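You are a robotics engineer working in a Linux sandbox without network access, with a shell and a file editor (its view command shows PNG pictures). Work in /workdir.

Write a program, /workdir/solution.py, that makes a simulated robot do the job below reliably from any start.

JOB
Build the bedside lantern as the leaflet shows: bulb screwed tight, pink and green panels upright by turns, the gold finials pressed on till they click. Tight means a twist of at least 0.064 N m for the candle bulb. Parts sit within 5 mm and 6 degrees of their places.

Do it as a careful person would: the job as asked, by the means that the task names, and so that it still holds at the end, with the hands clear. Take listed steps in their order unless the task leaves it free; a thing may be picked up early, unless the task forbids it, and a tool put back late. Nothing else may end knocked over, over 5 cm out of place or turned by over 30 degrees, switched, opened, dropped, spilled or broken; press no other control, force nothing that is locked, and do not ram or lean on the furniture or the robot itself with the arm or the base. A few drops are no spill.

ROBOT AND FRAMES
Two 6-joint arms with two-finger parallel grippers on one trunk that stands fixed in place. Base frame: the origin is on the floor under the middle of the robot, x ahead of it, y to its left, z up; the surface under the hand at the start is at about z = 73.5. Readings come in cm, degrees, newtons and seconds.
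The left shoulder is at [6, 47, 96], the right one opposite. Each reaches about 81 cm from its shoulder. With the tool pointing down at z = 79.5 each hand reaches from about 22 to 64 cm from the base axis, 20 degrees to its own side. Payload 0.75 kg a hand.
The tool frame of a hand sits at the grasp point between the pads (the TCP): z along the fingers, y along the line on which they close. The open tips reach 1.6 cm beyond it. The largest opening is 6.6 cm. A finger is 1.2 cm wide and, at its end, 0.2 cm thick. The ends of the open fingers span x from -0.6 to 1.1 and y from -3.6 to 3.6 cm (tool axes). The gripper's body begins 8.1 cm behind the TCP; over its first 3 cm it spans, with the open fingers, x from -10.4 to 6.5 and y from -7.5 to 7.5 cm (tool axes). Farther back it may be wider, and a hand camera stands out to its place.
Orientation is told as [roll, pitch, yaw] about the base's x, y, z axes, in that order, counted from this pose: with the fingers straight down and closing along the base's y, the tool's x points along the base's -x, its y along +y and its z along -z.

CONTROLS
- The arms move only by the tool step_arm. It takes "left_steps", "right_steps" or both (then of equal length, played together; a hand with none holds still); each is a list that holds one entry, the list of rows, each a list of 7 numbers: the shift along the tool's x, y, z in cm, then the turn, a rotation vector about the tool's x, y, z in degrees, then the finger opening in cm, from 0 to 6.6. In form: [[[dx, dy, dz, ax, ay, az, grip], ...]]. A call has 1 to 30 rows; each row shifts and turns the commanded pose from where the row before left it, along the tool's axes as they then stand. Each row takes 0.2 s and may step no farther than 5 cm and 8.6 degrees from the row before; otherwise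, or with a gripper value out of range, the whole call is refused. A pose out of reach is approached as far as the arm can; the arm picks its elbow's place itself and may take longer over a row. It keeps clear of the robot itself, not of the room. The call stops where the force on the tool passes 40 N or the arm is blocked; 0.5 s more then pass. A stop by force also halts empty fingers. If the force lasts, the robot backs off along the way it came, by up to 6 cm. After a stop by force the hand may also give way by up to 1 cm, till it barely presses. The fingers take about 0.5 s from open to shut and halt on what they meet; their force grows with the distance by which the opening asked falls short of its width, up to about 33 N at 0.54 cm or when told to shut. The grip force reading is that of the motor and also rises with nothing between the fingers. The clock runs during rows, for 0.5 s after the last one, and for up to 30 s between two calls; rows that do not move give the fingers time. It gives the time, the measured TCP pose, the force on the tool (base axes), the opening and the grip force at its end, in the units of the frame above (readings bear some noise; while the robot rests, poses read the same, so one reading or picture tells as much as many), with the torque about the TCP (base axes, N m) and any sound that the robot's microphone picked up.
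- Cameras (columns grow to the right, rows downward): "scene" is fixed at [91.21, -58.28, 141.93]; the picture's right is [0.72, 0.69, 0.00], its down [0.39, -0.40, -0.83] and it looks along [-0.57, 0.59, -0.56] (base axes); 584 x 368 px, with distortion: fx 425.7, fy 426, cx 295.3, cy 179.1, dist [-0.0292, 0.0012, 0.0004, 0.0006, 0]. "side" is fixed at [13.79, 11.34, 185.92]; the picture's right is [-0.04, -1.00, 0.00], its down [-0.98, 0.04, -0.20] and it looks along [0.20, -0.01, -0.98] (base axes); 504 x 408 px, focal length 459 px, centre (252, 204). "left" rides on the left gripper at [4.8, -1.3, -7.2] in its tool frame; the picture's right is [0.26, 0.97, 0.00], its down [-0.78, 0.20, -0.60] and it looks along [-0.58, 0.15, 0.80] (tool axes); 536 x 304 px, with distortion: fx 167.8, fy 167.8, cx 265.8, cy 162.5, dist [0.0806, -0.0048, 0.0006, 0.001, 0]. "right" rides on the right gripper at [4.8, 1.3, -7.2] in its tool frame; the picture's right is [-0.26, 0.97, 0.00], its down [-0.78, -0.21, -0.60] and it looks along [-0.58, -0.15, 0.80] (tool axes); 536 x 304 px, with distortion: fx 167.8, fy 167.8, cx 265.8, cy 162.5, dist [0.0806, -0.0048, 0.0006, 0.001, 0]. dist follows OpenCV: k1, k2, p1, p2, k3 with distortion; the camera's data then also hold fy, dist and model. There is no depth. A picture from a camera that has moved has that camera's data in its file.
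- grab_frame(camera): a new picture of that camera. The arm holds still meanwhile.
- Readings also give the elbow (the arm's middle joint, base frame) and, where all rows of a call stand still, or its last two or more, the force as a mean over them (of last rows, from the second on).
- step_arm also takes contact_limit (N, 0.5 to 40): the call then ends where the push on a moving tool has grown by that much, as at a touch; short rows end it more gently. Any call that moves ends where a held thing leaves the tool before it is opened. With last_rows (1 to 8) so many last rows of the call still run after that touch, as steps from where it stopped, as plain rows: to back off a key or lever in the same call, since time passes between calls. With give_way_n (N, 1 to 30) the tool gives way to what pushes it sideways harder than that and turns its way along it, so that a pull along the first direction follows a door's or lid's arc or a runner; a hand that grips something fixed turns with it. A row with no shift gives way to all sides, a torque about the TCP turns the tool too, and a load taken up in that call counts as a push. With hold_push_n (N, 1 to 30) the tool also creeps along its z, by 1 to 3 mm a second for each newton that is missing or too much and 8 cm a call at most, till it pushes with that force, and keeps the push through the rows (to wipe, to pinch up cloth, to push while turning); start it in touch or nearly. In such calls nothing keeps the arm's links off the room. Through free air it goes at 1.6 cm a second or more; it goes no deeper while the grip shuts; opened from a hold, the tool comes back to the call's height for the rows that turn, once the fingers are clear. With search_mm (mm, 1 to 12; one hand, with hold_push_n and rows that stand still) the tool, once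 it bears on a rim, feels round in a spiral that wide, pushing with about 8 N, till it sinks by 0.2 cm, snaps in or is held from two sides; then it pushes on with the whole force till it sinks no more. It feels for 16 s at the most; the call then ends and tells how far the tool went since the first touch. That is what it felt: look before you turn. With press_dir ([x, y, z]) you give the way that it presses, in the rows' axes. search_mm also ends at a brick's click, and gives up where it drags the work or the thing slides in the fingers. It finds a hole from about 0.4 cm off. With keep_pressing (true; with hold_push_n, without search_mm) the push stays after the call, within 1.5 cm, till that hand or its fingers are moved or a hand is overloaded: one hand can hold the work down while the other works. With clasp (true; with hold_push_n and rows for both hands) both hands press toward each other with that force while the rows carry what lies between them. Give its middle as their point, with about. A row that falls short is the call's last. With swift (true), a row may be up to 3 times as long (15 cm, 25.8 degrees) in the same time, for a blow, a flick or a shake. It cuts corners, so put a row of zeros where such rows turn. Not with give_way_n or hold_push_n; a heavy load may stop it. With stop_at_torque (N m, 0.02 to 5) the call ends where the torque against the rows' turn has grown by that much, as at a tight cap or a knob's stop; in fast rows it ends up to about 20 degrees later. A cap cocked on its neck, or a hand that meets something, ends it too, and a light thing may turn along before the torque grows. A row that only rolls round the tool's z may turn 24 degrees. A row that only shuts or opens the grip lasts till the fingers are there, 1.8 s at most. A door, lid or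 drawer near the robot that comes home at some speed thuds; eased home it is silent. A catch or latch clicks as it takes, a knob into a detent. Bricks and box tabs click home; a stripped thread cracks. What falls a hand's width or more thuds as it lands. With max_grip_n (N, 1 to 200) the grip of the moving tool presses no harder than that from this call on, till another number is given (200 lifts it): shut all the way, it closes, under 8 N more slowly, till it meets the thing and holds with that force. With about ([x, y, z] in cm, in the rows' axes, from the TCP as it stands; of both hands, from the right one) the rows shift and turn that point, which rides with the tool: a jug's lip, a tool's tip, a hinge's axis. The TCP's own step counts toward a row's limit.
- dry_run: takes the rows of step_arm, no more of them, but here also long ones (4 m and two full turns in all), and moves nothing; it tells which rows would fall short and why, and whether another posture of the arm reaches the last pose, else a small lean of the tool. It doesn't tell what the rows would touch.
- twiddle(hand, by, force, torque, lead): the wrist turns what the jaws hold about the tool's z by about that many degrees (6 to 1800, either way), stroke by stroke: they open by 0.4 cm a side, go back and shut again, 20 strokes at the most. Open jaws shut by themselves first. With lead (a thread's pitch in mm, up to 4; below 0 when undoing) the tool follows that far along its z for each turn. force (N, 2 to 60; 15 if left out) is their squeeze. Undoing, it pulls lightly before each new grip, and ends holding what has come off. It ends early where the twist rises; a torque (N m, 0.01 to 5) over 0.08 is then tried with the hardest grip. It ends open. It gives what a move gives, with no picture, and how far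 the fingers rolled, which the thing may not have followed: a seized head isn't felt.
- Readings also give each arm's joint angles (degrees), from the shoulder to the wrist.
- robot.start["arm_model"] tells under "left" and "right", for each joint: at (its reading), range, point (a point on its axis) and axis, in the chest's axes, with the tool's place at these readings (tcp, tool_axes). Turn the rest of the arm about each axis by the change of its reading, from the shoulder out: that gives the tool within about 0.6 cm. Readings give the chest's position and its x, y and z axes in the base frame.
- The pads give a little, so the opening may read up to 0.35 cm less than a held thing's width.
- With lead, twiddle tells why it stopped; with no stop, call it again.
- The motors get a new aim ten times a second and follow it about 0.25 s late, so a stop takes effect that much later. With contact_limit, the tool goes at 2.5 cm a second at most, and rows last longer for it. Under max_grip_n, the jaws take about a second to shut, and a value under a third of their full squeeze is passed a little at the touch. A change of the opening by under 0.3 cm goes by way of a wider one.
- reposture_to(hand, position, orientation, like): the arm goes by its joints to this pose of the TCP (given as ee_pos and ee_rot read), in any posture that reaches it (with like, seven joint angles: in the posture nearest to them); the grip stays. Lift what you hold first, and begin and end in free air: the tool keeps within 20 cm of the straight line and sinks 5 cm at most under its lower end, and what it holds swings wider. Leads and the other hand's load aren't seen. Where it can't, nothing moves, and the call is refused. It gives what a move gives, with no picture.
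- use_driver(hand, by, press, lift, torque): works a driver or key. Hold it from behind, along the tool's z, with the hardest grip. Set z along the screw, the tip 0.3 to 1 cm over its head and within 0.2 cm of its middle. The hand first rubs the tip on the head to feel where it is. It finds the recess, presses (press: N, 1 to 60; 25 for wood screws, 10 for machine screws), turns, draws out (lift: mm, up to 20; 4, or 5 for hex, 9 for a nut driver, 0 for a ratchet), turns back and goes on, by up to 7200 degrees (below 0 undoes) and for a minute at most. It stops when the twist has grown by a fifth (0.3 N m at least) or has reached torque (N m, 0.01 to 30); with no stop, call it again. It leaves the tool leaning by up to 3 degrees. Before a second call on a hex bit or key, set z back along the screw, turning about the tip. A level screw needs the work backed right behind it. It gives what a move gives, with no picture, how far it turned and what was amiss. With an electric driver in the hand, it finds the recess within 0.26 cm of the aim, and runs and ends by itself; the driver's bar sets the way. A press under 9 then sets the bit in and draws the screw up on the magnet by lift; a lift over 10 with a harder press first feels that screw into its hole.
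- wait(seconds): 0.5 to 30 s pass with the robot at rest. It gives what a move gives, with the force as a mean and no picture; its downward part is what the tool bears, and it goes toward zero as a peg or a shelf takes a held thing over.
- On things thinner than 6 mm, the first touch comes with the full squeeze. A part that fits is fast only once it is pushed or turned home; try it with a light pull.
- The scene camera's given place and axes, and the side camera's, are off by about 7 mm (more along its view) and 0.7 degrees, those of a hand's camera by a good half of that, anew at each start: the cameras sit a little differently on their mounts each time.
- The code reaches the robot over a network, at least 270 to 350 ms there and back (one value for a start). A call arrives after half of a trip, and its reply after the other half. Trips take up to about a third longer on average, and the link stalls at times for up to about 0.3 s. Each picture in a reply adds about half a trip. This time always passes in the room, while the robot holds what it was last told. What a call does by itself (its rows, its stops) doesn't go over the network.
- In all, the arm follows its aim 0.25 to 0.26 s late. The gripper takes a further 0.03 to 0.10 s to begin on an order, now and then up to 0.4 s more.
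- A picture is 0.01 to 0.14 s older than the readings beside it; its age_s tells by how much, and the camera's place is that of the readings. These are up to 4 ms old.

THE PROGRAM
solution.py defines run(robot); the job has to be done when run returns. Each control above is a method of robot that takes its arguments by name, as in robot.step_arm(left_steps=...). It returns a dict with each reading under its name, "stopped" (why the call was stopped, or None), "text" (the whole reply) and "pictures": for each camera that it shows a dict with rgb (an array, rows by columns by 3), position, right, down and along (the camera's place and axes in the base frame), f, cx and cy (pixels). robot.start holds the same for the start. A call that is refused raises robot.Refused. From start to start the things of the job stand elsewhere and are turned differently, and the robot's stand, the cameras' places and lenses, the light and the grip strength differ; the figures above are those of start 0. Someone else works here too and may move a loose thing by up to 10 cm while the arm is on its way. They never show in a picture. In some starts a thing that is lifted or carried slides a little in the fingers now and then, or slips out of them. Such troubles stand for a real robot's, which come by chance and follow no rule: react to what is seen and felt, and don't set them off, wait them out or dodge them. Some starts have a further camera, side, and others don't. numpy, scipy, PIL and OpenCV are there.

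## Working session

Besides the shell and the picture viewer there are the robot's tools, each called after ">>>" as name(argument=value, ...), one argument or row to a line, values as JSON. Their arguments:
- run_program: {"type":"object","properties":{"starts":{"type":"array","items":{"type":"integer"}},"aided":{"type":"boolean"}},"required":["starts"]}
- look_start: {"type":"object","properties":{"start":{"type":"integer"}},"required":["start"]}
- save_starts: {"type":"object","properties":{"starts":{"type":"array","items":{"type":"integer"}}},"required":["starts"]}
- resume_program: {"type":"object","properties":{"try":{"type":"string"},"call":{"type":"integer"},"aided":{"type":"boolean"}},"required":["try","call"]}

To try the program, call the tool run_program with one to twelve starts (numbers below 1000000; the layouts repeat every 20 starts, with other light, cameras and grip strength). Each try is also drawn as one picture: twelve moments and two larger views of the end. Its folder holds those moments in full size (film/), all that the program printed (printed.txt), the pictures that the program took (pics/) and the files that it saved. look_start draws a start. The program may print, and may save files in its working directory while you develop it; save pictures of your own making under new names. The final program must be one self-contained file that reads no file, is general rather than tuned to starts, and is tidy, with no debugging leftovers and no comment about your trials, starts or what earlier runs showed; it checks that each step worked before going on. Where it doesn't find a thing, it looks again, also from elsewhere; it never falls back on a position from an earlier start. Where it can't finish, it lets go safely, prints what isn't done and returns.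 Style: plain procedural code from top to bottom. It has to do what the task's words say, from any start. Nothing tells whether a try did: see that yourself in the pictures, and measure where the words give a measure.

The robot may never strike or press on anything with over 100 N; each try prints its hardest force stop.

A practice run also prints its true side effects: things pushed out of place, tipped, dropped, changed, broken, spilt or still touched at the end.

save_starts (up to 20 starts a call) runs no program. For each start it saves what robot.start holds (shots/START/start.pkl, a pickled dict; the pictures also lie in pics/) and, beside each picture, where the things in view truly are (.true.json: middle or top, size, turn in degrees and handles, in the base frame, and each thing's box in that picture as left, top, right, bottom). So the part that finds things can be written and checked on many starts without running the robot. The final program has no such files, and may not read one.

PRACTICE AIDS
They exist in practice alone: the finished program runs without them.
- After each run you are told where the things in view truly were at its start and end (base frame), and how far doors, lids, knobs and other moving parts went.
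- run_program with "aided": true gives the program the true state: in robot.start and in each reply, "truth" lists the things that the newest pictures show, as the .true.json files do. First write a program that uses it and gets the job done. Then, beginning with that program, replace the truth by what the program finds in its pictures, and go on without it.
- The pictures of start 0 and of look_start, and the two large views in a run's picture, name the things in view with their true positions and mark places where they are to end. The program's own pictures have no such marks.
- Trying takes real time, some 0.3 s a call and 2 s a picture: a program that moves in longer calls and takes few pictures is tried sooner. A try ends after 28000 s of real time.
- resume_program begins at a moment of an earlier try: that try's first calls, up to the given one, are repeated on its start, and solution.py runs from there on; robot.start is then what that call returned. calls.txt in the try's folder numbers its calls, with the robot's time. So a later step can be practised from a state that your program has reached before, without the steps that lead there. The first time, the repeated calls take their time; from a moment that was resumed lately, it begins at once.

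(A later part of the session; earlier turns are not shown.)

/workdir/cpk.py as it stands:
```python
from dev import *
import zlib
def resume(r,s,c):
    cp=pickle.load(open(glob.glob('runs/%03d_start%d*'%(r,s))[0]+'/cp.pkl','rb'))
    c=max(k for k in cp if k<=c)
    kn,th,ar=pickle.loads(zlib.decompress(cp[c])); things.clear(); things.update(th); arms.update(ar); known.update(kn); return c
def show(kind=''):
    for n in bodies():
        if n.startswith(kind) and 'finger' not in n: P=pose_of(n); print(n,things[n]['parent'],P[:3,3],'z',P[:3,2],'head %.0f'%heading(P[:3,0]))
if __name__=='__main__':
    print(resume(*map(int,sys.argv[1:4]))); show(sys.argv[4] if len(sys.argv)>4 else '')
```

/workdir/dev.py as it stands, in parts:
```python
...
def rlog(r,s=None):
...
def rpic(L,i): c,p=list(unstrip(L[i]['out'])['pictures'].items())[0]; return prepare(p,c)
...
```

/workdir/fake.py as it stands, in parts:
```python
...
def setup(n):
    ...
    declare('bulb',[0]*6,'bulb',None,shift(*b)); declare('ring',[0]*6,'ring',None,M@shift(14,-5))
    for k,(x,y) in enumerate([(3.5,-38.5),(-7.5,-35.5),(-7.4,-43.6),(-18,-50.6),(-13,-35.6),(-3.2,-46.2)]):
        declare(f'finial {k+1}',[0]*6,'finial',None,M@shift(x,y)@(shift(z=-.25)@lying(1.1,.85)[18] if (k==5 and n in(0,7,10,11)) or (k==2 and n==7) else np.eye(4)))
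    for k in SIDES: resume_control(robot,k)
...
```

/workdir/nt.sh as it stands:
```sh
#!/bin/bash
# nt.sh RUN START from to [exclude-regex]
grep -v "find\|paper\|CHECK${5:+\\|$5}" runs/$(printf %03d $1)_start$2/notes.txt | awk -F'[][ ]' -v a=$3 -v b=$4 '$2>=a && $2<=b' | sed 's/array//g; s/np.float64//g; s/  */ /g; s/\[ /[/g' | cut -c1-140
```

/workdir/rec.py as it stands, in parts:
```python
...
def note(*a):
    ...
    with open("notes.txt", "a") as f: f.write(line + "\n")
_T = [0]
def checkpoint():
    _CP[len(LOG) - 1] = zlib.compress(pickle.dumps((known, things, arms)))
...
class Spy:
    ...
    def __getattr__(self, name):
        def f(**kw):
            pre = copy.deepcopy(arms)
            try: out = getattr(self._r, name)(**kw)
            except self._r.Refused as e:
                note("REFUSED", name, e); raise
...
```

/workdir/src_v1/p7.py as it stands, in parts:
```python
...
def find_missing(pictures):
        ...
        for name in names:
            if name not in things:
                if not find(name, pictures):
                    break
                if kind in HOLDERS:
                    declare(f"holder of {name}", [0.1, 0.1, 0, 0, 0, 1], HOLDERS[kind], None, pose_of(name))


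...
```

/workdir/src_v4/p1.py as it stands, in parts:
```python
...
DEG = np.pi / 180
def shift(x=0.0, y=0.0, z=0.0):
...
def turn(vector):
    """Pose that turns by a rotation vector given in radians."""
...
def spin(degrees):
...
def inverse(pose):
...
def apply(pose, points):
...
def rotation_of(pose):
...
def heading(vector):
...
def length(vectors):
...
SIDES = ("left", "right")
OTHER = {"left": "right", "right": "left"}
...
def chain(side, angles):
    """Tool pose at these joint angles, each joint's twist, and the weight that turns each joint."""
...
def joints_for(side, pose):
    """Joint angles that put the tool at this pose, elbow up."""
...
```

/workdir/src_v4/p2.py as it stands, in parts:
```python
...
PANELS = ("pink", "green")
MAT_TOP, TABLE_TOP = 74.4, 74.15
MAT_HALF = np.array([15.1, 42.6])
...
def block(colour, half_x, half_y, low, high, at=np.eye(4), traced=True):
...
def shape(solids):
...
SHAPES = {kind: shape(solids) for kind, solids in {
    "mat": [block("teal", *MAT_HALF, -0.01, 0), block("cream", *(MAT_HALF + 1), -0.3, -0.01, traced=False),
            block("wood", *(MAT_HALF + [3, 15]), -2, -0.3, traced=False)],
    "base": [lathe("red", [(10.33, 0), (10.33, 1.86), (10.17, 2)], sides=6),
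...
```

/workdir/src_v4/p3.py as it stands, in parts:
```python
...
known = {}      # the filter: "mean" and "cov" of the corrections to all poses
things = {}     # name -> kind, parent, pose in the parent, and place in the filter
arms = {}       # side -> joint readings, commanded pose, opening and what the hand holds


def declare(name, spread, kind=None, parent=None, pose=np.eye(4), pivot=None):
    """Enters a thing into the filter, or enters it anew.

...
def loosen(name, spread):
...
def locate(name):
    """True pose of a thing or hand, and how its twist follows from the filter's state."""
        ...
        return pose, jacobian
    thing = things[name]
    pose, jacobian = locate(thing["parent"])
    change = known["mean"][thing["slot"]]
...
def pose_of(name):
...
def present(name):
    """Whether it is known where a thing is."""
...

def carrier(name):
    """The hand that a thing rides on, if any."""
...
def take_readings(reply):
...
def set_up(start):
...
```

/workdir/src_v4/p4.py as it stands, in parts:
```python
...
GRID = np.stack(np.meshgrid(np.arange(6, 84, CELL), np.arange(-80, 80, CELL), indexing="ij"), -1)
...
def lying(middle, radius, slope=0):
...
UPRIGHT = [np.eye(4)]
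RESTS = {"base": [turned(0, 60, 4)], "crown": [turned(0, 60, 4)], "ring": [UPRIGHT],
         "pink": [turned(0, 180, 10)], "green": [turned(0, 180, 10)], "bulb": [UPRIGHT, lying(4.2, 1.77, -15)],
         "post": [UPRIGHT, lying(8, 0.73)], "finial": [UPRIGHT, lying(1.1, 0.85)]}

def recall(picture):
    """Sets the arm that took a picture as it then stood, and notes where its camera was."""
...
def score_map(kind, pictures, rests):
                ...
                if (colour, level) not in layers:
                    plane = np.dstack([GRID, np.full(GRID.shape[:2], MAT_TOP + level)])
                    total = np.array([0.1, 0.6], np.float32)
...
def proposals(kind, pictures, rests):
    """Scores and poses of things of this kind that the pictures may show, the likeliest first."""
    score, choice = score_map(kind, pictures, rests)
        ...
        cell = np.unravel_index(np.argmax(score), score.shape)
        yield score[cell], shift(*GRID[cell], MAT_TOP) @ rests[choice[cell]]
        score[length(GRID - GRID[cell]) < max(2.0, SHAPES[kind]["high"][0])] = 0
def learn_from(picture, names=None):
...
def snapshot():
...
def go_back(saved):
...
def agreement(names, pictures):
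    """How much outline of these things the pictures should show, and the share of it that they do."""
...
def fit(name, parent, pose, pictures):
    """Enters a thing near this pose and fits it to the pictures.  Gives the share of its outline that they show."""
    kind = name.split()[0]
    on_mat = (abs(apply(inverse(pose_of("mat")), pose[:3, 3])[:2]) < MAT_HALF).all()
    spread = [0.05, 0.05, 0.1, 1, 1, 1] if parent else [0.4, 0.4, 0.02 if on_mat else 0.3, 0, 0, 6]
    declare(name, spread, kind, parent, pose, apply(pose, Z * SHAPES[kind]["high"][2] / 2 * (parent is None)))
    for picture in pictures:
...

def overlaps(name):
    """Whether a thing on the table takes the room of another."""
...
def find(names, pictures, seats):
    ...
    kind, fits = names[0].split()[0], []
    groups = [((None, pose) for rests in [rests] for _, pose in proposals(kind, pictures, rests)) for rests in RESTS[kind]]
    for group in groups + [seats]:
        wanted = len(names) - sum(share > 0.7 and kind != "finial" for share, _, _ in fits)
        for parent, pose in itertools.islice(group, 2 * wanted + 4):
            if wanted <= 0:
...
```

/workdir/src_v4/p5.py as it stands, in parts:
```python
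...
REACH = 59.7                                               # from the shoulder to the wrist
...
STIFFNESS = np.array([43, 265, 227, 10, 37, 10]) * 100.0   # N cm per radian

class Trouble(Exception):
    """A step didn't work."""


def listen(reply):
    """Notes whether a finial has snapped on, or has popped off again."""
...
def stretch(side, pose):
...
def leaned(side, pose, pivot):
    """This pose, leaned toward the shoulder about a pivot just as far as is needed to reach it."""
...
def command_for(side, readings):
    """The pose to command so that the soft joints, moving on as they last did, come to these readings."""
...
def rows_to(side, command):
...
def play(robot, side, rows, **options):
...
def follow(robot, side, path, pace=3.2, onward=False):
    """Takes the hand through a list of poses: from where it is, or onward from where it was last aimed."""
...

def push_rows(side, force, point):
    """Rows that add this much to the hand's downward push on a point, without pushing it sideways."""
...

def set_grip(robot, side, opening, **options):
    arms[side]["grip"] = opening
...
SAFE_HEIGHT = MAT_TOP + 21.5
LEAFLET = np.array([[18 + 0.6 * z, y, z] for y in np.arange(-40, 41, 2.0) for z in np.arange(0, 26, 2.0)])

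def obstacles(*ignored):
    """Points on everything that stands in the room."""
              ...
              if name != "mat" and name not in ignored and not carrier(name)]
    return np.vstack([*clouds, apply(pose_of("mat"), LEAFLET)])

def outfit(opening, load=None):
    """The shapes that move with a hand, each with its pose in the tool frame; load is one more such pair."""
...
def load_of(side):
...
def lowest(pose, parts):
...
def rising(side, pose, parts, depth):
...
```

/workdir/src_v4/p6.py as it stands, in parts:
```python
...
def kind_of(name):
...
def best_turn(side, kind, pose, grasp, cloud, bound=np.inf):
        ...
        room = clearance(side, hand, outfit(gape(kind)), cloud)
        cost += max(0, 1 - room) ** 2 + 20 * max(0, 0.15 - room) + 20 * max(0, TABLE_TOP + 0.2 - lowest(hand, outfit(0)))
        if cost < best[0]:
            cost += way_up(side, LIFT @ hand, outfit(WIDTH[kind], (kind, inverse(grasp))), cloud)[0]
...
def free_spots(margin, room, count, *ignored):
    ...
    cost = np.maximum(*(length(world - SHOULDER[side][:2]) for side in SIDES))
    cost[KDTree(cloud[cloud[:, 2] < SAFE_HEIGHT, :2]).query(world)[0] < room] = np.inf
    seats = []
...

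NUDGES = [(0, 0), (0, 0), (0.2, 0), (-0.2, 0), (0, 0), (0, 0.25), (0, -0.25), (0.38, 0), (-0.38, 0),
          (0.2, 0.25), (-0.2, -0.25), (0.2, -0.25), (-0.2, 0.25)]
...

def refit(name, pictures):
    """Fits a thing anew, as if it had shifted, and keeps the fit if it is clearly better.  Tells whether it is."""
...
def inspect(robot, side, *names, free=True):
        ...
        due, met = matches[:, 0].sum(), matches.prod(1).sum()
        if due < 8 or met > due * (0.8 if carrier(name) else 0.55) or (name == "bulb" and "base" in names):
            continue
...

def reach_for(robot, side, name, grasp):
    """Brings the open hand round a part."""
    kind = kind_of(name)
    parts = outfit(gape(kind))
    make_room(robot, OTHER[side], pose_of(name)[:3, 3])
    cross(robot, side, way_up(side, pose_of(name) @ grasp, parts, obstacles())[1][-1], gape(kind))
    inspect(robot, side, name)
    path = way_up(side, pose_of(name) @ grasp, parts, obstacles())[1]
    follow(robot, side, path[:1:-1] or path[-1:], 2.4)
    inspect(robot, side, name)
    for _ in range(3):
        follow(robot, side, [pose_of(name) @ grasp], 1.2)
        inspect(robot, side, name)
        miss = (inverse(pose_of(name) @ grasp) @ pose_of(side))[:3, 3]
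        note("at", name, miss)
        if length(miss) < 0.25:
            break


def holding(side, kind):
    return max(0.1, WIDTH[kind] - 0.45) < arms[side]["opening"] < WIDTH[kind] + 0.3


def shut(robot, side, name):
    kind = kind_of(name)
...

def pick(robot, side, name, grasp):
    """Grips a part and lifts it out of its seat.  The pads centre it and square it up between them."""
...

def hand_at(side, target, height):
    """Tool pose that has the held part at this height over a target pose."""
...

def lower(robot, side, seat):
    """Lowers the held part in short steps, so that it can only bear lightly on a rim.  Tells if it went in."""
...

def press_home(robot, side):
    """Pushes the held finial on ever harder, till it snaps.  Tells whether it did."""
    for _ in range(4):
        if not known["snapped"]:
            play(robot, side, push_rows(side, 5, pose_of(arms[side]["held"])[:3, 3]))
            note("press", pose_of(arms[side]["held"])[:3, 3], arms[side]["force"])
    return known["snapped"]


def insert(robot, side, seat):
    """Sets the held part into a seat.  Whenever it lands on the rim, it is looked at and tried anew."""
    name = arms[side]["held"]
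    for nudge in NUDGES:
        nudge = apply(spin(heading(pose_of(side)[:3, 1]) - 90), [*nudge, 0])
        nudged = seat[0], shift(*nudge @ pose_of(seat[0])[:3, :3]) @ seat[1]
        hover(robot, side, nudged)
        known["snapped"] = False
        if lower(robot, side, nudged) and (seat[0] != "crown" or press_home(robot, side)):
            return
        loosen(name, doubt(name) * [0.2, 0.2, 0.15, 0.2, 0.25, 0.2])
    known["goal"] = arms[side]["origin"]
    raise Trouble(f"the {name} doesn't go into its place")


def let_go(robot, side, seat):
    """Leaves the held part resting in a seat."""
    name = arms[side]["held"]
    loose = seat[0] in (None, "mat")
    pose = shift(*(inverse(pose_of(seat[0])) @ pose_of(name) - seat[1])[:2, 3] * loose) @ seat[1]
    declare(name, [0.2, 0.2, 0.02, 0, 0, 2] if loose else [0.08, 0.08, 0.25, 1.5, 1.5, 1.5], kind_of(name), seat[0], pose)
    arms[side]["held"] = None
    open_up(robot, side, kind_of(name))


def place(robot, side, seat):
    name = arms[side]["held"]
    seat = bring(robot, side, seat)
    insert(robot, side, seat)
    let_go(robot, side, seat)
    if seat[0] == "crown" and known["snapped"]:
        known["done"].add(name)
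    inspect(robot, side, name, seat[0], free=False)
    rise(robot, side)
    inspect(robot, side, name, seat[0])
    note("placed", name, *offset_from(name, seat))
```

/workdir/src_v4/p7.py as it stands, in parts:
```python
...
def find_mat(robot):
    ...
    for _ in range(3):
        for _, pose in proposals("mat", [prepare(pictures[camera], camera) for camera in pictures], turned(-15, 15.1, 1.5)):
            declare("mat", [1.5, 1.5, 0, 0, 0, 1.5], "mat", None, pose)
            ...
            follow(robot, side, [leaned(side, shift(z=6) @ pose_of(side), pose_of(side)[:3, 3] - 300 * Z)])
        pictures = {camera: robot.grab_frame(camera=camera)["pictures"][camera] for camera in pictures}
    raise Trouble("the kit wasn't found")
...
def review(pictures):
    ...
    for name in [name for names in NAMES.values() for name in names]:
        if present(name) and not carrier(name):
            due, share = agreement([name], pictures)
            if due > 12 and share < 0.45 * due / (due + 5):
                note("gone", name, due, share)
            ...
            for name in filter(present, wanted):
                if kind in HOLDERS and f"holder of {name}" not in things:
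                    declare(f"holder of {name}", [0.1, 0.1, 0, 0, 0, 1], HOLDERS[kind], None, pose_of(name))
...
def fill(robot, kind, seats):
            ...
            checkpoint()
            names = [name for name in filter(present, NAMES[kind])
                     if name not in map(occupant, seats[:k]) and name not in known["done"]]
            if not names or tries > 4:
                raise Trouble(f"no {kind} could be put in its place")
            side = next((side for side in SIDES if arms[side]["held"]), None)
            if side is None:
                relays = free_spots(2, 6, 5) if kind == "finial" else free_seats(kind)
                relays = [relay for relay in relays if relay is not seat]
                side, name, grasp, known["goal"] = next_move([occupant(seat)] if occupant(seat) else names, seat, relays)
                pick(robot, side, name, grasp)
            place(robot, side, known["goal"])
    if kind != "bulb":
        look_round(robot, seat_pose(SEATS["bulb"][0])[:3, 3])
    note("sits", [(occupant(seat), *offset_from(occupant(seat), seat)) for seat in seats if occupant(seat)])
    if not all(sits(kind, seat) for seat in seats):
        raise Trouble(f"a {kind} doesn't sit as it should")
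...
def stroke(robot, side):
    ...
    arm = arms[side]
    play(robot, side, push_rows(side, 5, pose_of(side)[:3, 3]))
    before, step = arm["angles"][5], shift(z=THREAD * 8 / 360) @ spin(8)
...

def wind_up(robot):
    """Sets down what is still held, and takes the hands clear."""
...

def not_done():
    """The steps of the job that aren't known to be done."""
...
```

```bash
cd /workdir && for s in 40 41 47 48 50 52 58; do echo == $s; ./nt.sh 13 $s 0 2000 | awk '/ held /{h=1} /hover/{ if(h) print; h=0}' | sed 's/.*\] [0-9.]* \[//; s/\]//' | awk '{if ($1>0.2||$1<-0.2||$3>0.25||$3<-0.25||$5>2||$5<-2) print NR": "$0}'; done; ./nt.sh 13 41 484 590 | head -60
```

```text
== 40
== 41
20: -0.06 0.04 -0.67 0.04 1.79 0.09
== 47
8: 0.39 -0.03 -0.22 1.54 3.79 -0.28
== 48
== 50
10: -0.06 -0.02 -0.31 0.47 -1.22 -0.77
== 52
== 58
1: -0.08 0.03 0.36 -0.07 -2.95 0.18
9: 0.02 0.09 -0.44 0.97 0.07 1.11
[486 787s] inspect green 2 13/0.72 green 2 61/0.96 base 40/1.00 base 20/0.69
[489 790s] inspect green 2 21/0.87 green 2 19/0.94 base 40/1.00 base 33/0.90
[489 790s] placed green 2 [-0.02 0.11 0.03] 0.21
[489 790s] plan 0.93 left green 3 0.00
[491 795s] inspect green 3 28/0.92
[493 798s] inspect green 3 53/0.76
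[495 800s] inspect green 3 71/0.79
[495 800s] at green 3 [0.08 0.01 -0.06]
[496 802s] opening 0.40
[498 804s] inspect green 3 55/0.76
[498 804s] again green 3 0.68 0.72 [0.01 -0. -0.07 0.27 1.75 -0.42]
[498 804s] held [-0.04 -0. -0. 0.22 -0.08 -0.27]
[502 812s] inspect green 3 54/0.97 green 3 40/0.54 base 40/1.00 base 11/0.76
[502 812s] again green 3 0.78 0.77 [-0.14 0.01 0.05 -0.21 -1.25 0.46]
[505 816s] inspect green 3 30/0.87 green 3 41/0.85 base 40/1.00 base 20/0.40
[508 819s] inspect green 3 4/0.88 green 3 36/0.89 base 40/1.00 base 43/0.74
[508 819s] hover [0.01 -0.13 2.11] 0.10 [-0.07 0. -0.01 0.18 -0.07 -0.19]
[509 822s] lower 1.00 [0.14 -0.75 1.85] [1.4 0.5 15.7]
[512 824s] inspect green 3 3/0.95 green 3 37/0.86 base 40/1.00 base 45/0.73
[512 824s] hover [-0.09 -0.02 2.05] 1.03 [-0.09 -0. -0.02 0.32 -0.98 -0.06]
[513 827s] lower 1.00 [0.03 -0.52 1.85] [0.3 2.3 15. ]
[516 829s] inspect green 3 3/0.91 green 3 35/0.90 base 40/1.00 base 46/0.76
[516 829s] hover [0.07 -0.08 2.18] 1.12 [-0.1 -0. -0.06 0.4 -2.25 0.15]
[517 832s] lower 1.00 [0.12 -0.65 1.87] [1.8 0.6 16. ]
[520 834s] inspect green 3 3/0.86 green 3 33/0.90 base 40/1.00 base 50/0.77
[520 834s] hover [-0.17 0.1 1.96] 1.07 [-0.12 -0.01 -0.08 0.47 -3.29 0.26]
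[521 837s] lower 1.00 [0.2 -0.41 1.75] [-1.7 4.6 13.5]
[524 839s] inspect green 3 4/0.93 green 3 34/0.87 base 40/1.00 base 54/0.82
[524 839s] hover [0.18 -0.1 2.04] 0.62 [-0.13 -0.01 -0.1 0.54 -4.13 0.41]
[525 842s] lower 1.00 [0.25 -0.44 1.77] [-1.4 3.9 12.3]
[528 844s] inspect green 3 4/0.55 green 3 34/0.86 base 40/1.00 base 54/0.80
[528 844s] hover [0.08 -0.08 1.96] 0.75 [-0.13 -0.01 -0.12 0.58 -5.18 0.49]
[529 847s] lower 1.00 [0.06 -0.47 1.78] [-0.7 3.3 13.7]
[532 848s] inspect green 3 4/0.89 green 3 31/0.88 base 40/1.00 base 53/0.83
[532 848s] hover [0.1 -0.1 1.95] 0.68 [-0.12 -0.01 -0.11 0.5 -5.87 0.39]
[533 852s] lower 1.00 [-0.01 -0.29 1.78] [-0.4 4.6 13.9]
[536 853s] inspect green 3 4/0.66 green 3 32/0.82 base 40/1.00 base 54/0.80
[536 853s] hover [0.32 -0.2 2.1 ] 0.06 [-0.11 -0.01 -0.15 0.54 -6.06 0.58]
[539 856s] inspect green 3 3/0.80 green 3 32/0.85 base 40/1.00 base 54/0.80
[539 856s] hover [0.17 -0.2 1.97] 0.24 [-0.1 -0.01 -0.16 0.54 -6.2 0.54]
[540 859s] lower 1.00 [-0.02 -0.59 1.94] [0.7 0.9 14.2]
[543 861s] inspect green 3 4/0.93 green 3 31/0.95 base 40/1.00 base 52/0.79
[543 861s] hover [-0.14 0.14 2.06] 0.19 [-0.1 -0.01 -0.2 0.57 -6.08 0.59]
[544 864s] lower 1.00 [-0.88 -0.24 1.91] [-0.7 -3.4 13.7]
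[547 866s] inspect green 3 3/0.77 green 3 33/0.92 base 40/1.00 base 54/0.78
[547 866s] hover [0.09 0.07 1.94] 1.13 [-0.07 -0.01 -0.25 0.65 -5.04 0.61]
[548 868s] lower 1.00 [-0.72 -0.2 1.81] [3.5 -7.4 6.5]
[551 870s] inspect green 3 4/0.96 green 3 33/0.79 base 40/1.00 base 52/0.78
[551 870s] hover [-0.32 0.05 1.93] 0.66 [-0.05 -0.01 -0.25 0.49 -4.15 0.54]
[552 873s] lower 1.00 [-1.25 -0.29 1.69] [1.1 -6.4 13.6]
[555 875s] inspect green 3 4/1.00 green 3 34/0.88 base 40/1.00 base 48/0.77
[555 875s] hover [-0.1 0.06 2.04] 0.86 [-0.06 0. -0.28 0.36 -2.98 0.47]
[556 878s] lower 1.00 [-0.92 -0.19 1.67] [1.7 -6.4 13.1]
[559 880s] inspect green 3 2/0.89 green 3 35/0.90 base 41/1.00 base 46/0.77
[559 880s] hover [-0.4 0.31 1.89] 0.42 [-0.06 0. -0.31 0.33 -2.16 0.45]
[562 884s] inspect green 3 3/0.80 green 3 38/0.89 base 40/1.00 base 46/0.75
[562 884s] hover [-0.35 0.07 2.14] 0.14 [-0.07 -0. -0.32 0.31 -1.96 0.55]
[565 886s] inspect green 3 3/1.00 green 3 37/0.92 base 40/1.00 base 48/0.79
[565 886s] hover [-0.15 0.21 2.19] 0.18 [-0.08 -0.01 -0.33 0.29 -1.67 0.58]
[566 889s] lower 1.00 [-0.88 -0.27 1.86] [-0.3 -4.4 13.7]
```

```bash
cd /workdir && cat t16.py
python - <<'P'
import re
def sub(f,a,b):
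    s=open(f).read(); assert s.count(a)==1,(f,a,s.count(a)); open(f,'w').write(s.replace(a,b))
sub('src/p2.py','MAT_TOP, TABLE_TOP = 74.4, 74.15','MAT_TOP, TABLE_TOP = 74.4, 73.5')
sub('src/p2.py','''block("cream", *(MAT_HALF + 1), -0.3, -0.01, traced=False),
            block("wood", *(MAT_HALF + [3, 15]), -2, -0.3, traced=False)],''','''block("cream", *(MAT_HALF + 1), -0.9, -0.01, traced=False),
            block("wood", *(MAT_HALF + [5, 20]), -2, -0.9, traced=False)],''')
sub('src/p4.py','''def recall(picture):''','''def ground(points):
    """Height of what lies under these points: the mat or the table."""
    if "mat" not in things:
        return np.full(points.shape[:-1], MAT_TOP)
    mat = pose_of("mat")
    return np.where((abs((points[..., :2] - mat[:2, 3]) @ mat[:2, :2]) < MAT_HALF + 1).all(-1), MAT_TOP, TABLE_TOP)


def recall(picture):''')
sub('src/p4.py','plane = np.dstack([GRID, np.full(GRID.shape[:2], MAT_TOP + level)])','plane = np.dstack([GRID, ground(GRID) + level])')
sub('src/p4.py','yield score[cell], shift(*GRID[cell], MAT_TOP) @ rests[choice[cell]]','yield shift(*GRID[cell], ground(GRID[cell])) @ rests[choice[cell]]')
sub('src/p4.py','"""Scores and poses of things','"""Poses of things')
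sub('src/p4.py','for _, pose in proposals(kind, pictures, rests))','for pose in proposals(kind, pictures, rests))')
sub('src/p7.py','for _, pose in proposals("mat"','for pose in proposals("mat"')
sub('src/p4.py','''    on_mat = (abs(apply(inverse(pose_of("mat")), pose[:3, 3])[:2]) < MAT_HALF).all()
    spread = [0.05, 0.05, 0.1, 1, 1, 1] if parent else [0.4, 0.4, 0.02 if on_mat else 0.3, 0, 0, 6]
''','''    spread = [0.05, 0.05, 0.1, 1, 1, 1] if parent else [0.4, 0.4, 0.02, 0, 0, 15 if kind == "finial" else 6]
''')
sub('src/p4.py','itertools.islice(group, 2 * wanted + 4)','itertools.islice(group, max(0, 2 * wanted + 4))')
P
cat > sv.py <<'P'
from dev import *
import dev
# sv.py run start : replay the first survey with the current code, print finials
def replay(r,s,verbose=False):
    L=rlog(r,s); set_up(L[0]['out'])
    class R: start=L[0]['out']
    dev.note=print if verbose else (lambda *a:None)
    find_mat(R); P=[]
    for i,l in enumerate(L[1:],1):
        if l['name']=='grab_frame':
            p=rpic(L,i); loosen(p['camera']+' offset',[.02]*6); learn_from(p); P.append(p)
            if len(P)==13: break
        else: take_readings(l['out'])
    review(P); return L,P,i
if __name__=='__main__':
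  for s in map(int,sys.argv[2:]):
    t=time.time(); L,P,i=replay(int(sys.argv[1]),s); print(s,'missing',missing(),'%.0fs'%(time.time()-t))
    for n in NAMES['finial']:
        if n in things: T=pose_of(n); print('  ',n,T[:3,3],T[:3,2],'%.0f %.2f'%agreement([n],P))
P
python sv.py 13 40 47 50 & python sv.py 13 41 48 52 58 43 > o1.txt; wait; cat o1.txt
```

```text
from t15 import *
r,s=map(int,sys.argv[1].split(':')); P,sh=resurvey(r,s); nt=dev.note
for kind,names in NAMES.items():
    dev.note=nt if kind in sys.argv[2:] else (lambda *a:None)
    find(names,P,[])
    for n in names:
        if n in things and kind in HOLDERS: declare(f"holder of {n}", [0.1, 0.1, 0, 0, 0, 1], HOLDERS[kind], None, pose_of(n))
print([(KIND[t['name']],t['centre'][:2]) for t in truth(s) if KIND[t['name']] in sys.argv[2:]])
ims=[]
for p in P: recall(p); ims.append(overlay(p,p['camera']+' camera',1))
sheet([up(i[:200,60:476],1.3) for i in ims[1:]],3,'v/a.png')
40 missing [] 44s
   finial 1 [ 48.88 -28.94  74.4 ] [0. 0. 1.] 83 0.92
   finial 2 [ 37.82 -26.17  74.4 ] [0. 0. 1.] 77 0.93
   finial 3 [ 38.13 -34.29  74.4 ] [0. 0. 1.] 65 0.92
   finial 4 [ 32.32 -26.32  74.4 ] [0. 0. 1.] 54 0.91
   finial 5 [ 27.34 -41.67  73.5 ] [0. 0. 1.] 26 0.84
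   finial 6 [ 42.44 -36.07  73.5 ] [0. 0. 1.] 79 0.74
47 missing [] 52s
   finial 1 [ 34.86 -36.33  74.4 ] [0. 0. 1.] 76 0.93
   finial 2 [ 46.86 -34.02  74.4 ] [0. 0. 1.] 74 0.93
   finial 3 [ 30.77 -39.65  74.4 ] [0. 0. 1.] 65 0.92
   finial 4 [ 29.33 -36.25  74.4 ] [0. 0. 1.] 53 0.91
   finial 5 [ 43.51 -46.93  74.35] [-0.05  1.    0.  ] 61 0.88
   finial 6 [ 38.01 -47.73  74.35] [0.04 1.   0.  ] 83 0.86
50 missing [] 60s
   finial 1 [ 38.77 -27.09  74.4 ] [0. 0. 1.] 83 0.94
   finial 2 [ 45.86 -25.51  74.4 ] [0. 0. 1.] 64 0.93
   finial 3 [ 30.09 -38.52  73.5 ] [0. 0. 1.] 61 0.92
   finial 4 [ 35.34 -39.29  73.5 ] [0. 0. 1.] 61 0.92
   finial 5 [ 29.38 -25.49  74.4 ] [0. 0. 1.] 54 0.92
   finial 6 [ 32.73 -34.47  74.35] [-0.02 -1.    0.  ] 56 0.85
41 missing ['green 3'] 64s
   finial 1 [ 36.08 -30.73  74.4 ] [0. 0. 1.] 80 0.93
   finial 2 [ 45.49 -38.07  74.4 ] [0. 0. 1.] 80 0.94
   finial 3 [ 43.84 -33.12  74.4 ] [0. 0. 1.] 82 0.94
   finial 4 [ 36.03 -35.76  74.4 ] [0. 0. 1.] 80 0.94
   finial 5 [ 32.46 -31.37  74.4 ] [0. 0. 1.] 65 0.93
   finial 6 [ 35.34 -47.79  73.5 ] [0. 0. 1.] 56 0.92
48 missing [] 53s
   finial 1 [ 53.61 -52.39  73.5 ] [0. 0. 1.] 75 0.93
   finial 2 [ 45.91 -54.69  73.5 ] [0. 0. 1.] 72 0.93
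   finial 3 [ 36.28 -39.74  74.4 ] [0. 0. 1.] 60 0.92
   finial 4 [ 51.88 -40.62  74.4 ] [0. 0. 1.] 83 0.90
   finial 5 [ 36.29 -44.75  74.4 ] [0. 0. 1.] 53 0.91
   finial 6 [ 45.53 -42.15  74.4 ] [0. 0. 1.] 88 0.90
52 missing [] 40s
   finial 1 [ 43.21 -37.75  74.4 ] [0. 0. 1.] 82 0.94
   finial 2 [ 35.69 -45.08  73.5 ] [0. 0. 1.] 59 0.92
   finial 3 [ 30.23 -26.42  74.4 ] [0. 0. 1.] 59 0.92
   finial 4 [ 32.87 -30.57  74.4 ] [0. 0. 1.] 79 0.92
   finial 5 [ 25.65 -45.    73.5 ] [0. 0. 1.] 43 0.90
   finial 6 [ 47.27 -30.84  74.4 ] [0. 0. 1.] 76 0.93
58 missing [] 25s
   finial 1 [ 34.71 -35.42  74.4 ] [0. 0. 1.] 77 0.94
   finial 2 [ 46.09 -41.1   74.4 ] [0. 0. 1.] 73 0.93
   finial 3 [ 42.95 -51.15  73.5 ] [0. 0. 1.] 74 0.93
   finial 4 [ 40.2  -35.44  74.4 ] [0. 0. 1.] 76 0.93
   finial 5 [ 29.19 -35.41  74.4 ] [0. 0. 1.] 52 0.91
   finial 6 [ 23.14 -41.93  73.5 ] [0. 0. 1.] 33 0.77
43 missing [] 24s
   finial 1 [ 41.   -43.72  74.4 ] [0. 0. 1.] 79 0.94
   finial 2 [ 46.98 -48.32  73.5 ] [0. 0. 1.] 68 0.93
   finial 3 [ 44.69 -38.63  74.4 ] [0. 0. 1.] 78 0.91
   finial 4 [ 34.59 -35.44  74.4 ] [0. 0. 1.] 76 0.92
   finial 5 [ 29.08 -35.43  74.4 ] [0. 0. 1.] 60 0.91
   finial 6 [ 30.3  -42.59  74.4 ] [0. 0. 1.] 67 0.92
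```

```bash
cd /workdir && cat > t23.py <<'P'
from sv import *
for s,names,close in ((47,['finial 5','finial 6'],[733,735]),(40,['finial 6','finial 5'],[]),(50,['finial 6'],[]),(58,['finial 6'],[])):
    if len(sys.argv)>1 and str(s) not in sys.argv[1:]: continue
    L,P,i=replay(13,s)
    for n in names:
        mid=apply(pose_of(n),[0,0,1.1]); base=shift(*mid[:2],ground(mid)); out=[]; t=time.time()
        for rest in UPRIGHT+lying(1.1,.85)[::3]:
            sv_=snapshot(); sh=fit(n,None,base@rest,P); out.append('%.0f:%.2f'%(heading(pose_of(n)[:3,2]),sh)); go_back(sv_)
        print(s,n,' '.join(out),'%.0fs'%(time.time()-t),flush=True)
P
python t23.py 47 50 & python t23.py 40 58; wait
```

```text
40 finial 6 0:0.71 -5:0.60 63:0.77 82:0.85 138:0.57 175:0.61 -120:0.76 -97:0.85 -57:0.66 4s
40 finial 5 0:0.84 2:0.50 50:0.51 89:0.49 140:0.41 178:0.46 -131:0.50 -97:0.65 -55:0.51 3s
47 finial 5 0:0.81 1:0.54 62:0.69 94:0.89 115:0.73 -179:0.60 -112:0.79 -88:0.91 -56:0.64 4s
47 finial 6 0:0.79 -2:0.51 66:0.80 88:0.86 111:0.71 177:0.51 -118:0.71 -93:0.90 -51:0.59 4s
58 finial 6 0:0.78 -4:0.42 53:0.40 80:0.52 139:0.45 170:0.49 -126:0.45 -87:0.51 -42:0.45 3s
50 finial 6 0:0.70 -9:0.46 58:0.57 88:0.81 122:0.50 174:0.44 -137:0.60 -92:0.85 -47:0.62 2s
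```

```bash
cd /workdir && grep -B6 -A3 "thud" runs/012*/notes.txt | cut -c1-170 | sed 's/runs.012_//; s/.notes.txt//'; grep -h "slipped" runs/*/notes.txt
```

```text
start16-[251 418s] lower 0.25 [ 0.23 -0.27  0.55] [ 1.8 -2.   6.8]
start16-[252 419s] press [38.45 19.71 91.53] [ 4.  -2.8  8.2]
start16-[253 420s] press [38.36 19.77 91.37] [ 3.8 -0.7 14.9]
start16-[254 421s] press [38.29 19.73 91.33] [ 7.4 -3.2 21.7]
start16-[255 422s] press [38.21 19.72 91.3 ] [ 8.  -2.  30.5]
start16-[256 423s] press [38.13 19.71 91.27] [10.1 -2.5 36. ]
start16:[257 425s] step_arm ['heard: thud']
start16-[258 425s] inspect finial 1 26/0.09 crown 91/0.68
start16-[258 425s] again 0.11 [ 0.06 -0.14  0.2  -0.33 -0.19 -0.01]
start16-[258 425s] TROUBLE the finial 1 isn't where it was
--
start16-[394 654s] step_arm ['stops so far: 1, the hardest at 50 N']
start16-[394 654s] press [36.54 21.52 88.78] [ 0.3 -0.4  1.4]
start16-[395 655s] step_arm ['stops so far: 1, the hardest at 50 N']
start16-[395 655s] press [36.23 22.16 88.  ] [ 0.1 -0.4  2.9]
start16-[396 656s] step_arm ['stops so far: 1, the hardest at 50 N']
start16-[396 656s] press [35.72 22.67 87.19] [-0.5 -0.4  1.8]
start16:[397 657s] step_arm ['heard: thud', 'stops so far: 1, the hardest at 50 N']
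start16-[398 657s] inspect finial 1 16/0.38 crown 66/0.67
start16-[398 657s] again 0.16 [ 0.01 -0.04  0.09  0.3   1.05 -0.01]
start16-[399 660s] step_arm ['stops so far: 1, the hardest at 50 N']
```

```bash
cd /workdir && cat > ed.py <<'P'
def sub(f,a,b):
    f='src/%s.py'%f; s=open(f).read(); assert s.count(a)==1,(f,a,s.count(a)); open(f,'w').write(s.replace(a,b))
def between(f,a,b,new):
    f='src/%s.py'%f; s=open(f).read(); assert s.count(a)==1,(f,a,s.count(a)); i=s.index(a); j=s.index(b,i) if b else len(s); open(f,'w').write(s[:i]+new+s[j:])
P
python - <<'P'
from ed import *
# Trouble earlier, unknown things
sub('p5','''class Trouble(Exception):
    """A step didn't work."""


''','')
sub('p3','''def declare(name''','''class Trouble(Exception):
    """A step didn't work."""


def declare(name''')
sub('p3','''    thing = things[name]
    pose, jacobian = locate(thing["parent"])''','''    if name not in things:
        raise Trouble(f"the {name} isn't to be seen")
    thing = things[name]
    pose, jacobian = locate(thing["parent"])''')
sub('p3','''arms = {}       # side -> joint readings, commanded pose, opening and what the hand holds
''','''arms = {}       # side -> joint readings, commanded pose, opening and what the hand holds
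''')
# finial rests
sub('p4','''def overlaps(name):''','''def try_rests(name, pictures):
    """Tries whether a loose finial fits the pictures better when it stands or lies in another way."""
    middle = apply(pose_of(name), 1.1 * Z)
    before, best = snapshot(), (agreement([name], pictures)[1] + 0.01, snapshot())
    for rest in UPRIGHT + RESTS["finial"][1][::3]:
        share = fit(name, None, shift(*middle[:2], ground(middle)) @ rest, pictures)
        if share > best[0]:
            best = share, snapshot()
        go_back(before)
    go_back(best[1])
    note("rests", name, best[0], pose_of(name)[:3, 2])


def overlaps(name):''')
sub('p7','''                if kind in HOLDERS and''','''                if kind == "finial" and loose(name) and agreement([name], pictures)[1] < 0.9:
                    try_rests(name, pictures)
                if kind in HOLDERS and''')
sub('p3','''def carrier(name):''','''def loose(name):
    return things[name]["parent"] in (None, "mat")


def carrier(name):''')
sub('p7','''        if present(name) and not carrier(name):
            due, share = agreement([name], pictures)
            if due > 12 and share''','''        if present(name) and not carrier(name) and name not in known["done"]:
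            due, share = agreement([name], pictures)
            if due > (12 if loose(name) else 30) and share''')
# pushing
between('p5','def push_rows','def set_grip','''def push(robot, side, force, point):
    """Has the hand push down on a point that it touches, without pushing it sideways."""
    arm = arms[side]
    torques = chain(side, arm["angles"])[1].T @ [0, 0, -force, *np.cross(point, -force * Z)]
    arm["way"] = np.clip(torques / force / 3, -1, 1)
    angles = joints_for(side, command_for(side, arm["angles"]))
    play(robot, side, rows_to(side, chain(side, angles + torques / STIFFNESS)[0]))


''')
sub('p7','play(robot, side, push_rows(side, 5, pose_of(side)[:3, 3]))','push(robot, side, 4, pose_of(side)[:3, 3])')
sub('p5','''LEAFLET = np''','''RIM = np.array([[x, y, 0] for x in np.linspace(-1, 1, 65) for y in np.linspace(-1, 1, 175)
                if max(abs(x), abs(y)) == 1]) * [*MAT_HALF + 1, 0]
LEAFLET = np''')
sub('p5','apply(pose_of("mat"), LEAFLET)])','apply(pose_of("mat"), np.vstack([RIM, LEAFLET]))])')
sub('p6','''        cost += max(0, 1 - room) ** 2 + 20 * max(0, 0.15 - room) + 20 * max(0, TABLE_TOP + 0.2 - lowest(hand, outfit(0)))
''','''        cost += max(0, 1 - room) ** 2 + 20 * max(0, 0.15 - min(room, lowest(hand, outfit(0)) - ground(pose[:3, 3])))
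''')
sub('p6','''    cost[KDTree(cloud[cloud[:, 2] < SAFE_HEIGHT, :2]).query(world)[0] < room] = np.inf''','''    cost[KDTree(cloud[(cloud[:, 2] > MAT_TOP + 0.1) & (cloud[:, 2] < SAFE_HEIGHT), :2]).query(world)[0] < room] = np.inf''')
between('p6','NUDGES = [','def refit','''NUDGES = [(0, 0), (0, 0), (0, 0.22), (0, -0.22), (0.2, 0), (-0.2, 0), (0, 0), (0.15, 0.35), (-0.15, -0.35)]
SKEW = 20       # degrees by which a panel is turned out of line while it passes the posts and their sockets


def doubt(name):
    """The spread by which a thing may have shifted unseen."""
    if carrier(name):
        return np.array([0.35, 0, 0.5, 3, 5, 3] if name == "crown" else [0.35, 0, 0.5, 0, 5, 0])
    return np.array([0.5, 0.5, 0, 0, 0, 8] if loose(name) else [0.15, 0.15, 0.4, 3, 3, 2])


''')
sub('p6','''        if due < 8 or met > due''','''        if kind_of(name) == "finial" and loose(name) and due > 8 and met < 0.85 * due:
            try_rests(name, pictures)
        if due < 8 or met > due''')
between('p6','def reach_for','def shut','''def reach_for(robot, side, name, grasp):
    """Brings the open hand round a part, from above and in stages, looking at each."""
    kind, planned = kind_of(name), pose_of(name) @ grasp
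    parts = outfit(gape(kind))
    make_room(robot, OTHER[side], pose_of(name)[:3, 3])
    cross(robot, side, way_up(side, planned, parts, obstacles())[1][-1], gape(kind))
    for stage in range(5):
        inspect(robot, side, name)
        goal = pose_of(name) @ grasp
        if length(rotation_of(inverse(planned) @ goal)) > 20 * DEG or stretch(side, goal) > REACH + 0.5:
            raise Trouble(f"the {name} doesn't lie as it seemed")
        miss = (inverse(goal) @ pose_of(side))[:3, 3]
        note("at", name, miss)
        if length(miss) < 0.25 or stage == 4:
            break
        path = way_up(side, goal, parts, obstacles())[1] if stage == 0 else [goal]
        follow(robot, side, path[:1:-1] or path[-1:], 1.2 if stage else 2.4)


def holding(side, kind):
    return 0.72 * WIDTH[kind] - 0.1 < arms[side]["opening"] < WIDTH[kind] + 0.3


''')
between('p6','def pick(','def hand_at','''def take(robot, side, name, grasp):
    """Grips a part.  The pads centre it and square it up between them."""
    kind, parent = kind_of(name), things[name]["parent"]
    reach_for(robot, side, name, grasp)
    shut(robot, side, name)
    arms[side].update(held=name, origin=(parent, inverse(pose_of(parent)) @ pose_of(name)))
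    miss = inverse(pose_of(side)) @ pose_of(name) @ grasp
    held = shift(*miss[:3, 3] * [1, 0, 1]) @ turn(rotation_of(miss) * [0, 1, kind not in PANELS]) @ inverse(grasp)
    spread = [0.08, 0.04, 0.08, 2, 2, 2] if kind == "crown" else [0.08, 0.04, 0.08, 0.4, 0.8, 0.5]
    declare(name, spread, kind, side, held, np.array([0, 0, 0.7]))


def pick(robot, side, name, grasp):
    take(robot, side, name, grasp)
    follow(robot, side, [LIFT @ pose_of(side)], 1.2)
    check_load(robot, side)
    note("held", known["mean"][things[name]["slot"]])


''')
between('p6','def hand_at','def lower','''def hand_at(side, target, height, skew=0):
    """Tool pose that has the held part at this height over a target pose."""
    return shift(z=height) @ target @ spin(skew) @ inverse(load_of(side)[1])


def bring(robot, side, seat):
    """Carries the held part to just over a seat.  Gives the seat, turned as the part is."""
    arm, name = arms[side], arms[side]["held"]
    kind = kind_of(name)
    if seat[0] == "base":
        watch(robot, OTHER[side])
    else:
        make_room(robot, OTHER[side], seat_pose(seat)[:3, 3])
    for stage in range(2):
        load, cloud = load_of(side), obstacles()
        each = best_turn(side, kind, seat_pose(seat), inverse(load[1]), cloud)[1]
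        if each is None:
            known["goal"] = arm["origin"]
            raise Trouble(f"the {name} can't be brought to its place as it is held")
        hands = {skew: hand_at(side, seat_pose(seat) @ each, LIFT[2, 3], skew)
                 for skew in ((SKEW, -SKEW) if kind in PANELS else (0,))}
        arm["skew"] = min(hands, key=lambda skew: (strain(side, hands[skew]), stretch(side, hands[skew])))
        path = way_up(side, hands[arm["skew"]], outfit(WIDTH[kind], load), cloud)[1]
        if stage == 0 or abs(joints_for(side, path[-1]) - arm["angles"]).max() > 10 * DEG:
            cross(robot, side, path[-1])
        if stage == 1:
            follow(robot, side, path[:1:-1] or path[-1:], 2.4)
        check_load(robot, side, seat[0])
    return seat[0], seat[1] @ each


def hover(robot, side, seat):
    """Brings the held part from above to just over a seat, and checks it there."""
    name, skew = arms[side]["held"], arms[side]["skew"]
    height = DEPTH[kind_of(name)] + (1.1 if skew else 0.6)
    for _ in range(3):
        heights = [height + 0.8] * int(offset_from(name, seat)[0][2] < height + 0.4) + [height]
        follow(robot, side, [hand_at(side, seat_pose(seat), each, skew) for each in heights], 0.9)
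        check_load(robot, side, seat[0])
        foot, lean = offset_from(name, seat)
        note("hover", foot, lean, known["mean"][things[name]["slot"]])
        if length(foot[:2]) < 0.35 and foot[2] > height - 0.45:
            break


def square_up(robot, side, seat):
    """Takes a skewed panel down between two sockets and wiggles it into line; their round sides centre it."""
    def path(*steps):
        return [hand_at(side, seat_pose(seat) @ shift(along), 1.58, share * arms[side]["skew"]) for share, along in steps]
    follow(robot, side, path((1, 0), (0.3, 0)), 0.7)
    note("skewed", offset_from(arms[side]["held"], seat)[0], arms[side]["force"])
    follow(robot, side, path((0.1, 0.25), (0, -0.25), (0, 0)), 0.25, True)
    note("square", offset_from(arms[side]["held"], seat)[0], arms[side]["force"])


''')
between('p6','def press_home','def let_go','''def press_home(robot, side):
    """Pushes the held finial on ever harder, till it snaps.  Tells whether it did."""
    for force in (7, 12, 17, 22):
        if not known["snapped"]:
            push(robot, side, force, pose_of(arms[side]["held"])[:3, 3])
            note("press", pose_of(arms[side]["held"])[:3, 3], arms[side]["force"])
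    return known["snapped"]


def insert(robot, side, seat):
    """Sets the held part into a seat.  Whenever it lands on the rim, it is looked at and tried anew."""
    name = arms[side]["held"]
    for nudge in NUDGES:
        nudge = apply(spin(heading(pose_of(side)[:3, 1]) - 90), [*nudge, 0])
        nudged = seat[0], shift(*nudge @ pose_of(seat[0])[:3, :3]) @ seat[1]
        hover(robot, side, nudged)
        if arms[side]["skew"]:
            square_up(robot, side, nudged)
        known["snapped"] = False
        if lower(robot, side, nudged) and (seat[0] != "crown" or press_home(robot, side)):
            return
        loosen(name, doubt(name) * [0.15, 0.2, 0.15, 0.2, 0.25, 0.2])
    known["goal"] = arms[side]["origin"]
    raise Trouble(f"the {name} doesn't go into its place")


''')
between('p6','def let_go',None,'''def let_go(robot, side, seat):
    """Leaves the held part resting in a seat, takes the hand up and looks at the part."""
    name = arms[side]["held"]
    free = seat[0] in (None, "mat")
    pose = shift(*(inverse(pose_of(seat[0])) @ pose_of(name) - seat[1])[:2, 3] * free) @ seat[1]
    declare(name, [0.2, 0.2, 0.02, 0, 0, 2] if free else [0.08, 0.08, 0.25, 1.5, 1.5, 1.5], kind_of(name), seat[0], pose)
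    arms[side]["held"] = None
    open_up(robot, side, kind_of(name))
    if seat[0] == "crown" and known["snapped"]:
        known["done"].add(name)
    inspect(robot, side, name, seat[0], free=False)
    rise(robot, side)
    inspect(robot, side, name, seat[0])
    note("placed", name, *offset_from(name, seat))


def place(robot, side, seat):
    seat = bring(robot, side, seat)
    insert(robot, side, seat)
    let_go(robot, side, seat)


def press_again(robot, side, name, grasp, seat):
    """Presses home a finial that sits loose on its pin.  It is never pulled, as that could lift the crown."""
    known["snapped"] = False
    take(robot, side, name, grasp)
    press_home(robot, side)
    let_go(robot, side, (seat[0], seat[1] @ spin(heading((inverse(seat_pose(seat)) @ pose_of(name))[:3, 0]))))
''')
sub('p7','''            names = [name for name in filter(present, NAMES[kind])
                     if name not in map(occupant, seats[:k]) and name not in known["done"]]
''','''            names = [name for name in filter(present, NAMES[kind])
                     if name not in map(occupant, seats[:k]) and name not in known["done"]]
''')
between('p7','''            side = next((side for side in SIDES if arms[side]["held"]), None)''','''    if kind != "bulb":''','''            side = next((side for side in SIDES if arms[side]["held"]), None)
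            if side:
                place(robot, side, known["goal"])
            elif kind == "finial" and occupant(seat):
                press_again(robot, *next_move([occupant(seat)], seat, []))
            else:
                relays = free_spots(2, 6, 5) if kind == "finial" else [other for other in free_seats(kind) if other is not seat]
                side, name, grasp, known["goal"] = next_move([occupant(seat)] if occupant(seat) else names, seat, relays)
                pick(robot, side, name, grasp)
                place(robot, side, known["goal"])
''')
between('p7','def wind_up','def not_done','''def set_down(robot, side):
    """Lays what a hand holds on a free part of the mat."""
    spots = free_spots(4, 8, 1) or free_spots(2, 2, 1)
    parts = outfit(arms[side]["opening"], load_of(side))
    path = rising(side, leaned(side, hand_over(side, seat_pose(spots[0])[:3, 3] + 15 * Z), seat_pose(spots[0])[:3, 3]), parts, 0)
    cross(robot, side, path[-1])
    follow(robot, side, [shift(z=MAT_TOP - lowest(path[0], parts)) @ path[0]], 1.0)
    name, arms[side]["held"] = arms[side]["held"], None
    del things[name]
    open_up(robot, side, kind_of(name))


def wind_up(robot):
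    """Sets down what is still held, and takes the hands clear."""
    try:
        draw_back(robot)
        put_back(robot)
    except Trouble as trouble:
        print(f"While putting a part back: {trouble}.")
    for side in SIDES:
        try:
            if arms[side]["held"]:
                set_down(robot, side)
            park(robot, side)
        except Trouble as trouble:
            print(f"While taking the {side} hand clear: {trouble}.")


''')
s=open('rec.py').read()
s=s.replace('''            pre = copy.deepcopy(arms)
''','''            pre = copy.deepcopy(arms)
            if _T[0] - _T0[0] > CAP or time.process_time() > 600: raise RuntimeError("dev cap")
''').replace("_T = [0]\n","_T = [0]; _T0 = [0]; CAP = 1650\n")
open('rec.py','w').write(s)
s=open('fake.py').read()
s=s.replace("M@shift(x,y)@(shift(z=-.25)@lying(1.1,.85)[18]","M@shift(x,y)@shift(z=float(ground(apply(M,[x,y,0])))-MAT_TOP)@(lying(1.1,.85)[18]").replace("(-7.4,-43.6)","(-7.4,-44.7)").replace("(-3.2,-46.2)","(1.2,-44.7)")
open('fake.py','w').write(s)
P
(timeout 550 python fake.py 0 7 8 10 & timeout 550 python fake.py 3 11 12; wait) | grep -v "touch right.*79.6"
```

```text
0 base [39.   9.4] [50, 65]
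[]
    Rbu28/0.2 Lpo10/0.1 Lpo10/0.1 Lpo0/0.1 Lpo0/0.1 Lpo0/0.1 Lpo0/0.1 Lpi10/1.4 Lpi0/0.8 Lpi0/0.8 Lgr0/0.9 Lgr0/0.9 Lgr0/1.0 Lcr40/1.2 Rfi48/2.1 Rfi48/2.2 Rfi48/1.8 Rfi48/2.6 Rfi15/2.7 Rfi15/2.8 | 1175 s 414 calls cpu 23
3 base [37.5  0. ] [57, 57]
[]
    Rbu15/0.1 Lpo30/0.5 Lpo20/0.6 Lpo10/0.1 Lpo10/0.1 Lpo0/0.1 Lpo0/0.1 LpiR0/4.1 Rpi0/1.3 Lpi0/0.7 Lpi0/0.8 Lgr20/1.3 Lgr20/1.2 Lgr0/0.9 Rcr15/0.5 Rfi48/1.8 Rfi48/2.0 Rfi48/2.3 Rfi15/2.6 Rfi0/0.8 Rfi0/0.9 | 1247 s 437 calls cpu 30
7 base [37.9 -0.7] [57, 56]
[]
    Rbu15/0.1 Rpo30/0.5 Lpo30/0.5 Lpo10/0.2 Lpo10/0.1 Lpo0/0.1 Lpo0/0.1 LpiR0/4.1 Rpi0/1.3 Lpi0/0.9 Lpi0/0.8 Lgr20/1.5 Lgr20/1.2 Lgr0/0.9 Rcr15/0.5 Rfi48/1.9 Rfi48/2.1 Rfi48/2.5 Rfi15/2.6 Rfi48/2.5 Rfi48/2.5 | 1237 s 432 calls cpu 29
11 base [32.5  0. ] [54, 54]
[]
    Rbu0/0.0 Lpo20/0.2 Lpo20/0.2 Lpo0/0.2 Lpo0/0.2 Lpo0/0.1 Lpo0/0.1 LpiR0/4.1 Rpi0/1.3 Lpi0/0.7 Lpi0/0.7 Lgr10/1.0 Lgr10/1.0 Lgr0/0.9 Rcr0/0.5 Rfi48/2.1 Rfi48/2.2 Rfi0/1.4 Rfi0/1.4 Rfi48/2.4 Rfi15/2.9 | 1236 s 433 calls cpu 32
8 base [48.9 -4.9] [67, 60]
[]
    Rba15/0.1 Rbu15/0.1 Rpo30/0.4 Lpo30/0.7 Lpo30/0.3 Lpo20/0.2 Lpo10/0.1 Lpo0/0.1 LpiR20/4.4 Rpi0/1.4 Lpi28/1.4 Lpi0/1.1 LgrR20/4.6 Rgr20/1.6 Lgr20/1.0 Lgr10/1.0 Rcr15/0.5 Rfi48/1.7 Rfi48/2.0 Rfi48/2.2 Rfi0/1.4 Rfi0/0.9 Rfi0/1.0 | 1318 s 460 calls cpu 29
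12 base [38.   5.3] [53, 61]
[]
    Rbu15/0.2 Lpo20/0.2 Lpo20/0.2 Lpo0/0.1 Lpo0/0.1 Lpo0/0.1 Lpo0/0.1 LpiR0/4.2 Rpi20/1.4 Lpi0/0.8 Lpi0/0.8 Lgr10/1.0 Lgr10/1.0 Lgr0/1.0 Rcr28/1.0 Rfi48/1.7 Rfi48/1.8 Rfi48/2.0 Rfi48/3.3 Rfi0/1.2 Rfi0/1.9 | 1231 s 433 calls cpu 27
10 base [37.5 10. ] [49, 65]
[]
    Rbu28/0.2 Lpo10/0.1 Lpo10/0.1 Lpo0/0.1 Lpo0/0.1 Lpo0/0.1 Lpo0/0.1 Lpi10/1.1 Lpi0/0.8 Lpi0/0.9 Lgr0/0.8 Lgr0/0.9 Lgr0/1.0 Lcr28/0.6 Rfi48/2.1 Rfi48/1.9 Rfi48/2.1 Rfi48/2.2 Rfi15/2.8 Rfi48/2.8 | 1171 s 413 calls cpu 22
```

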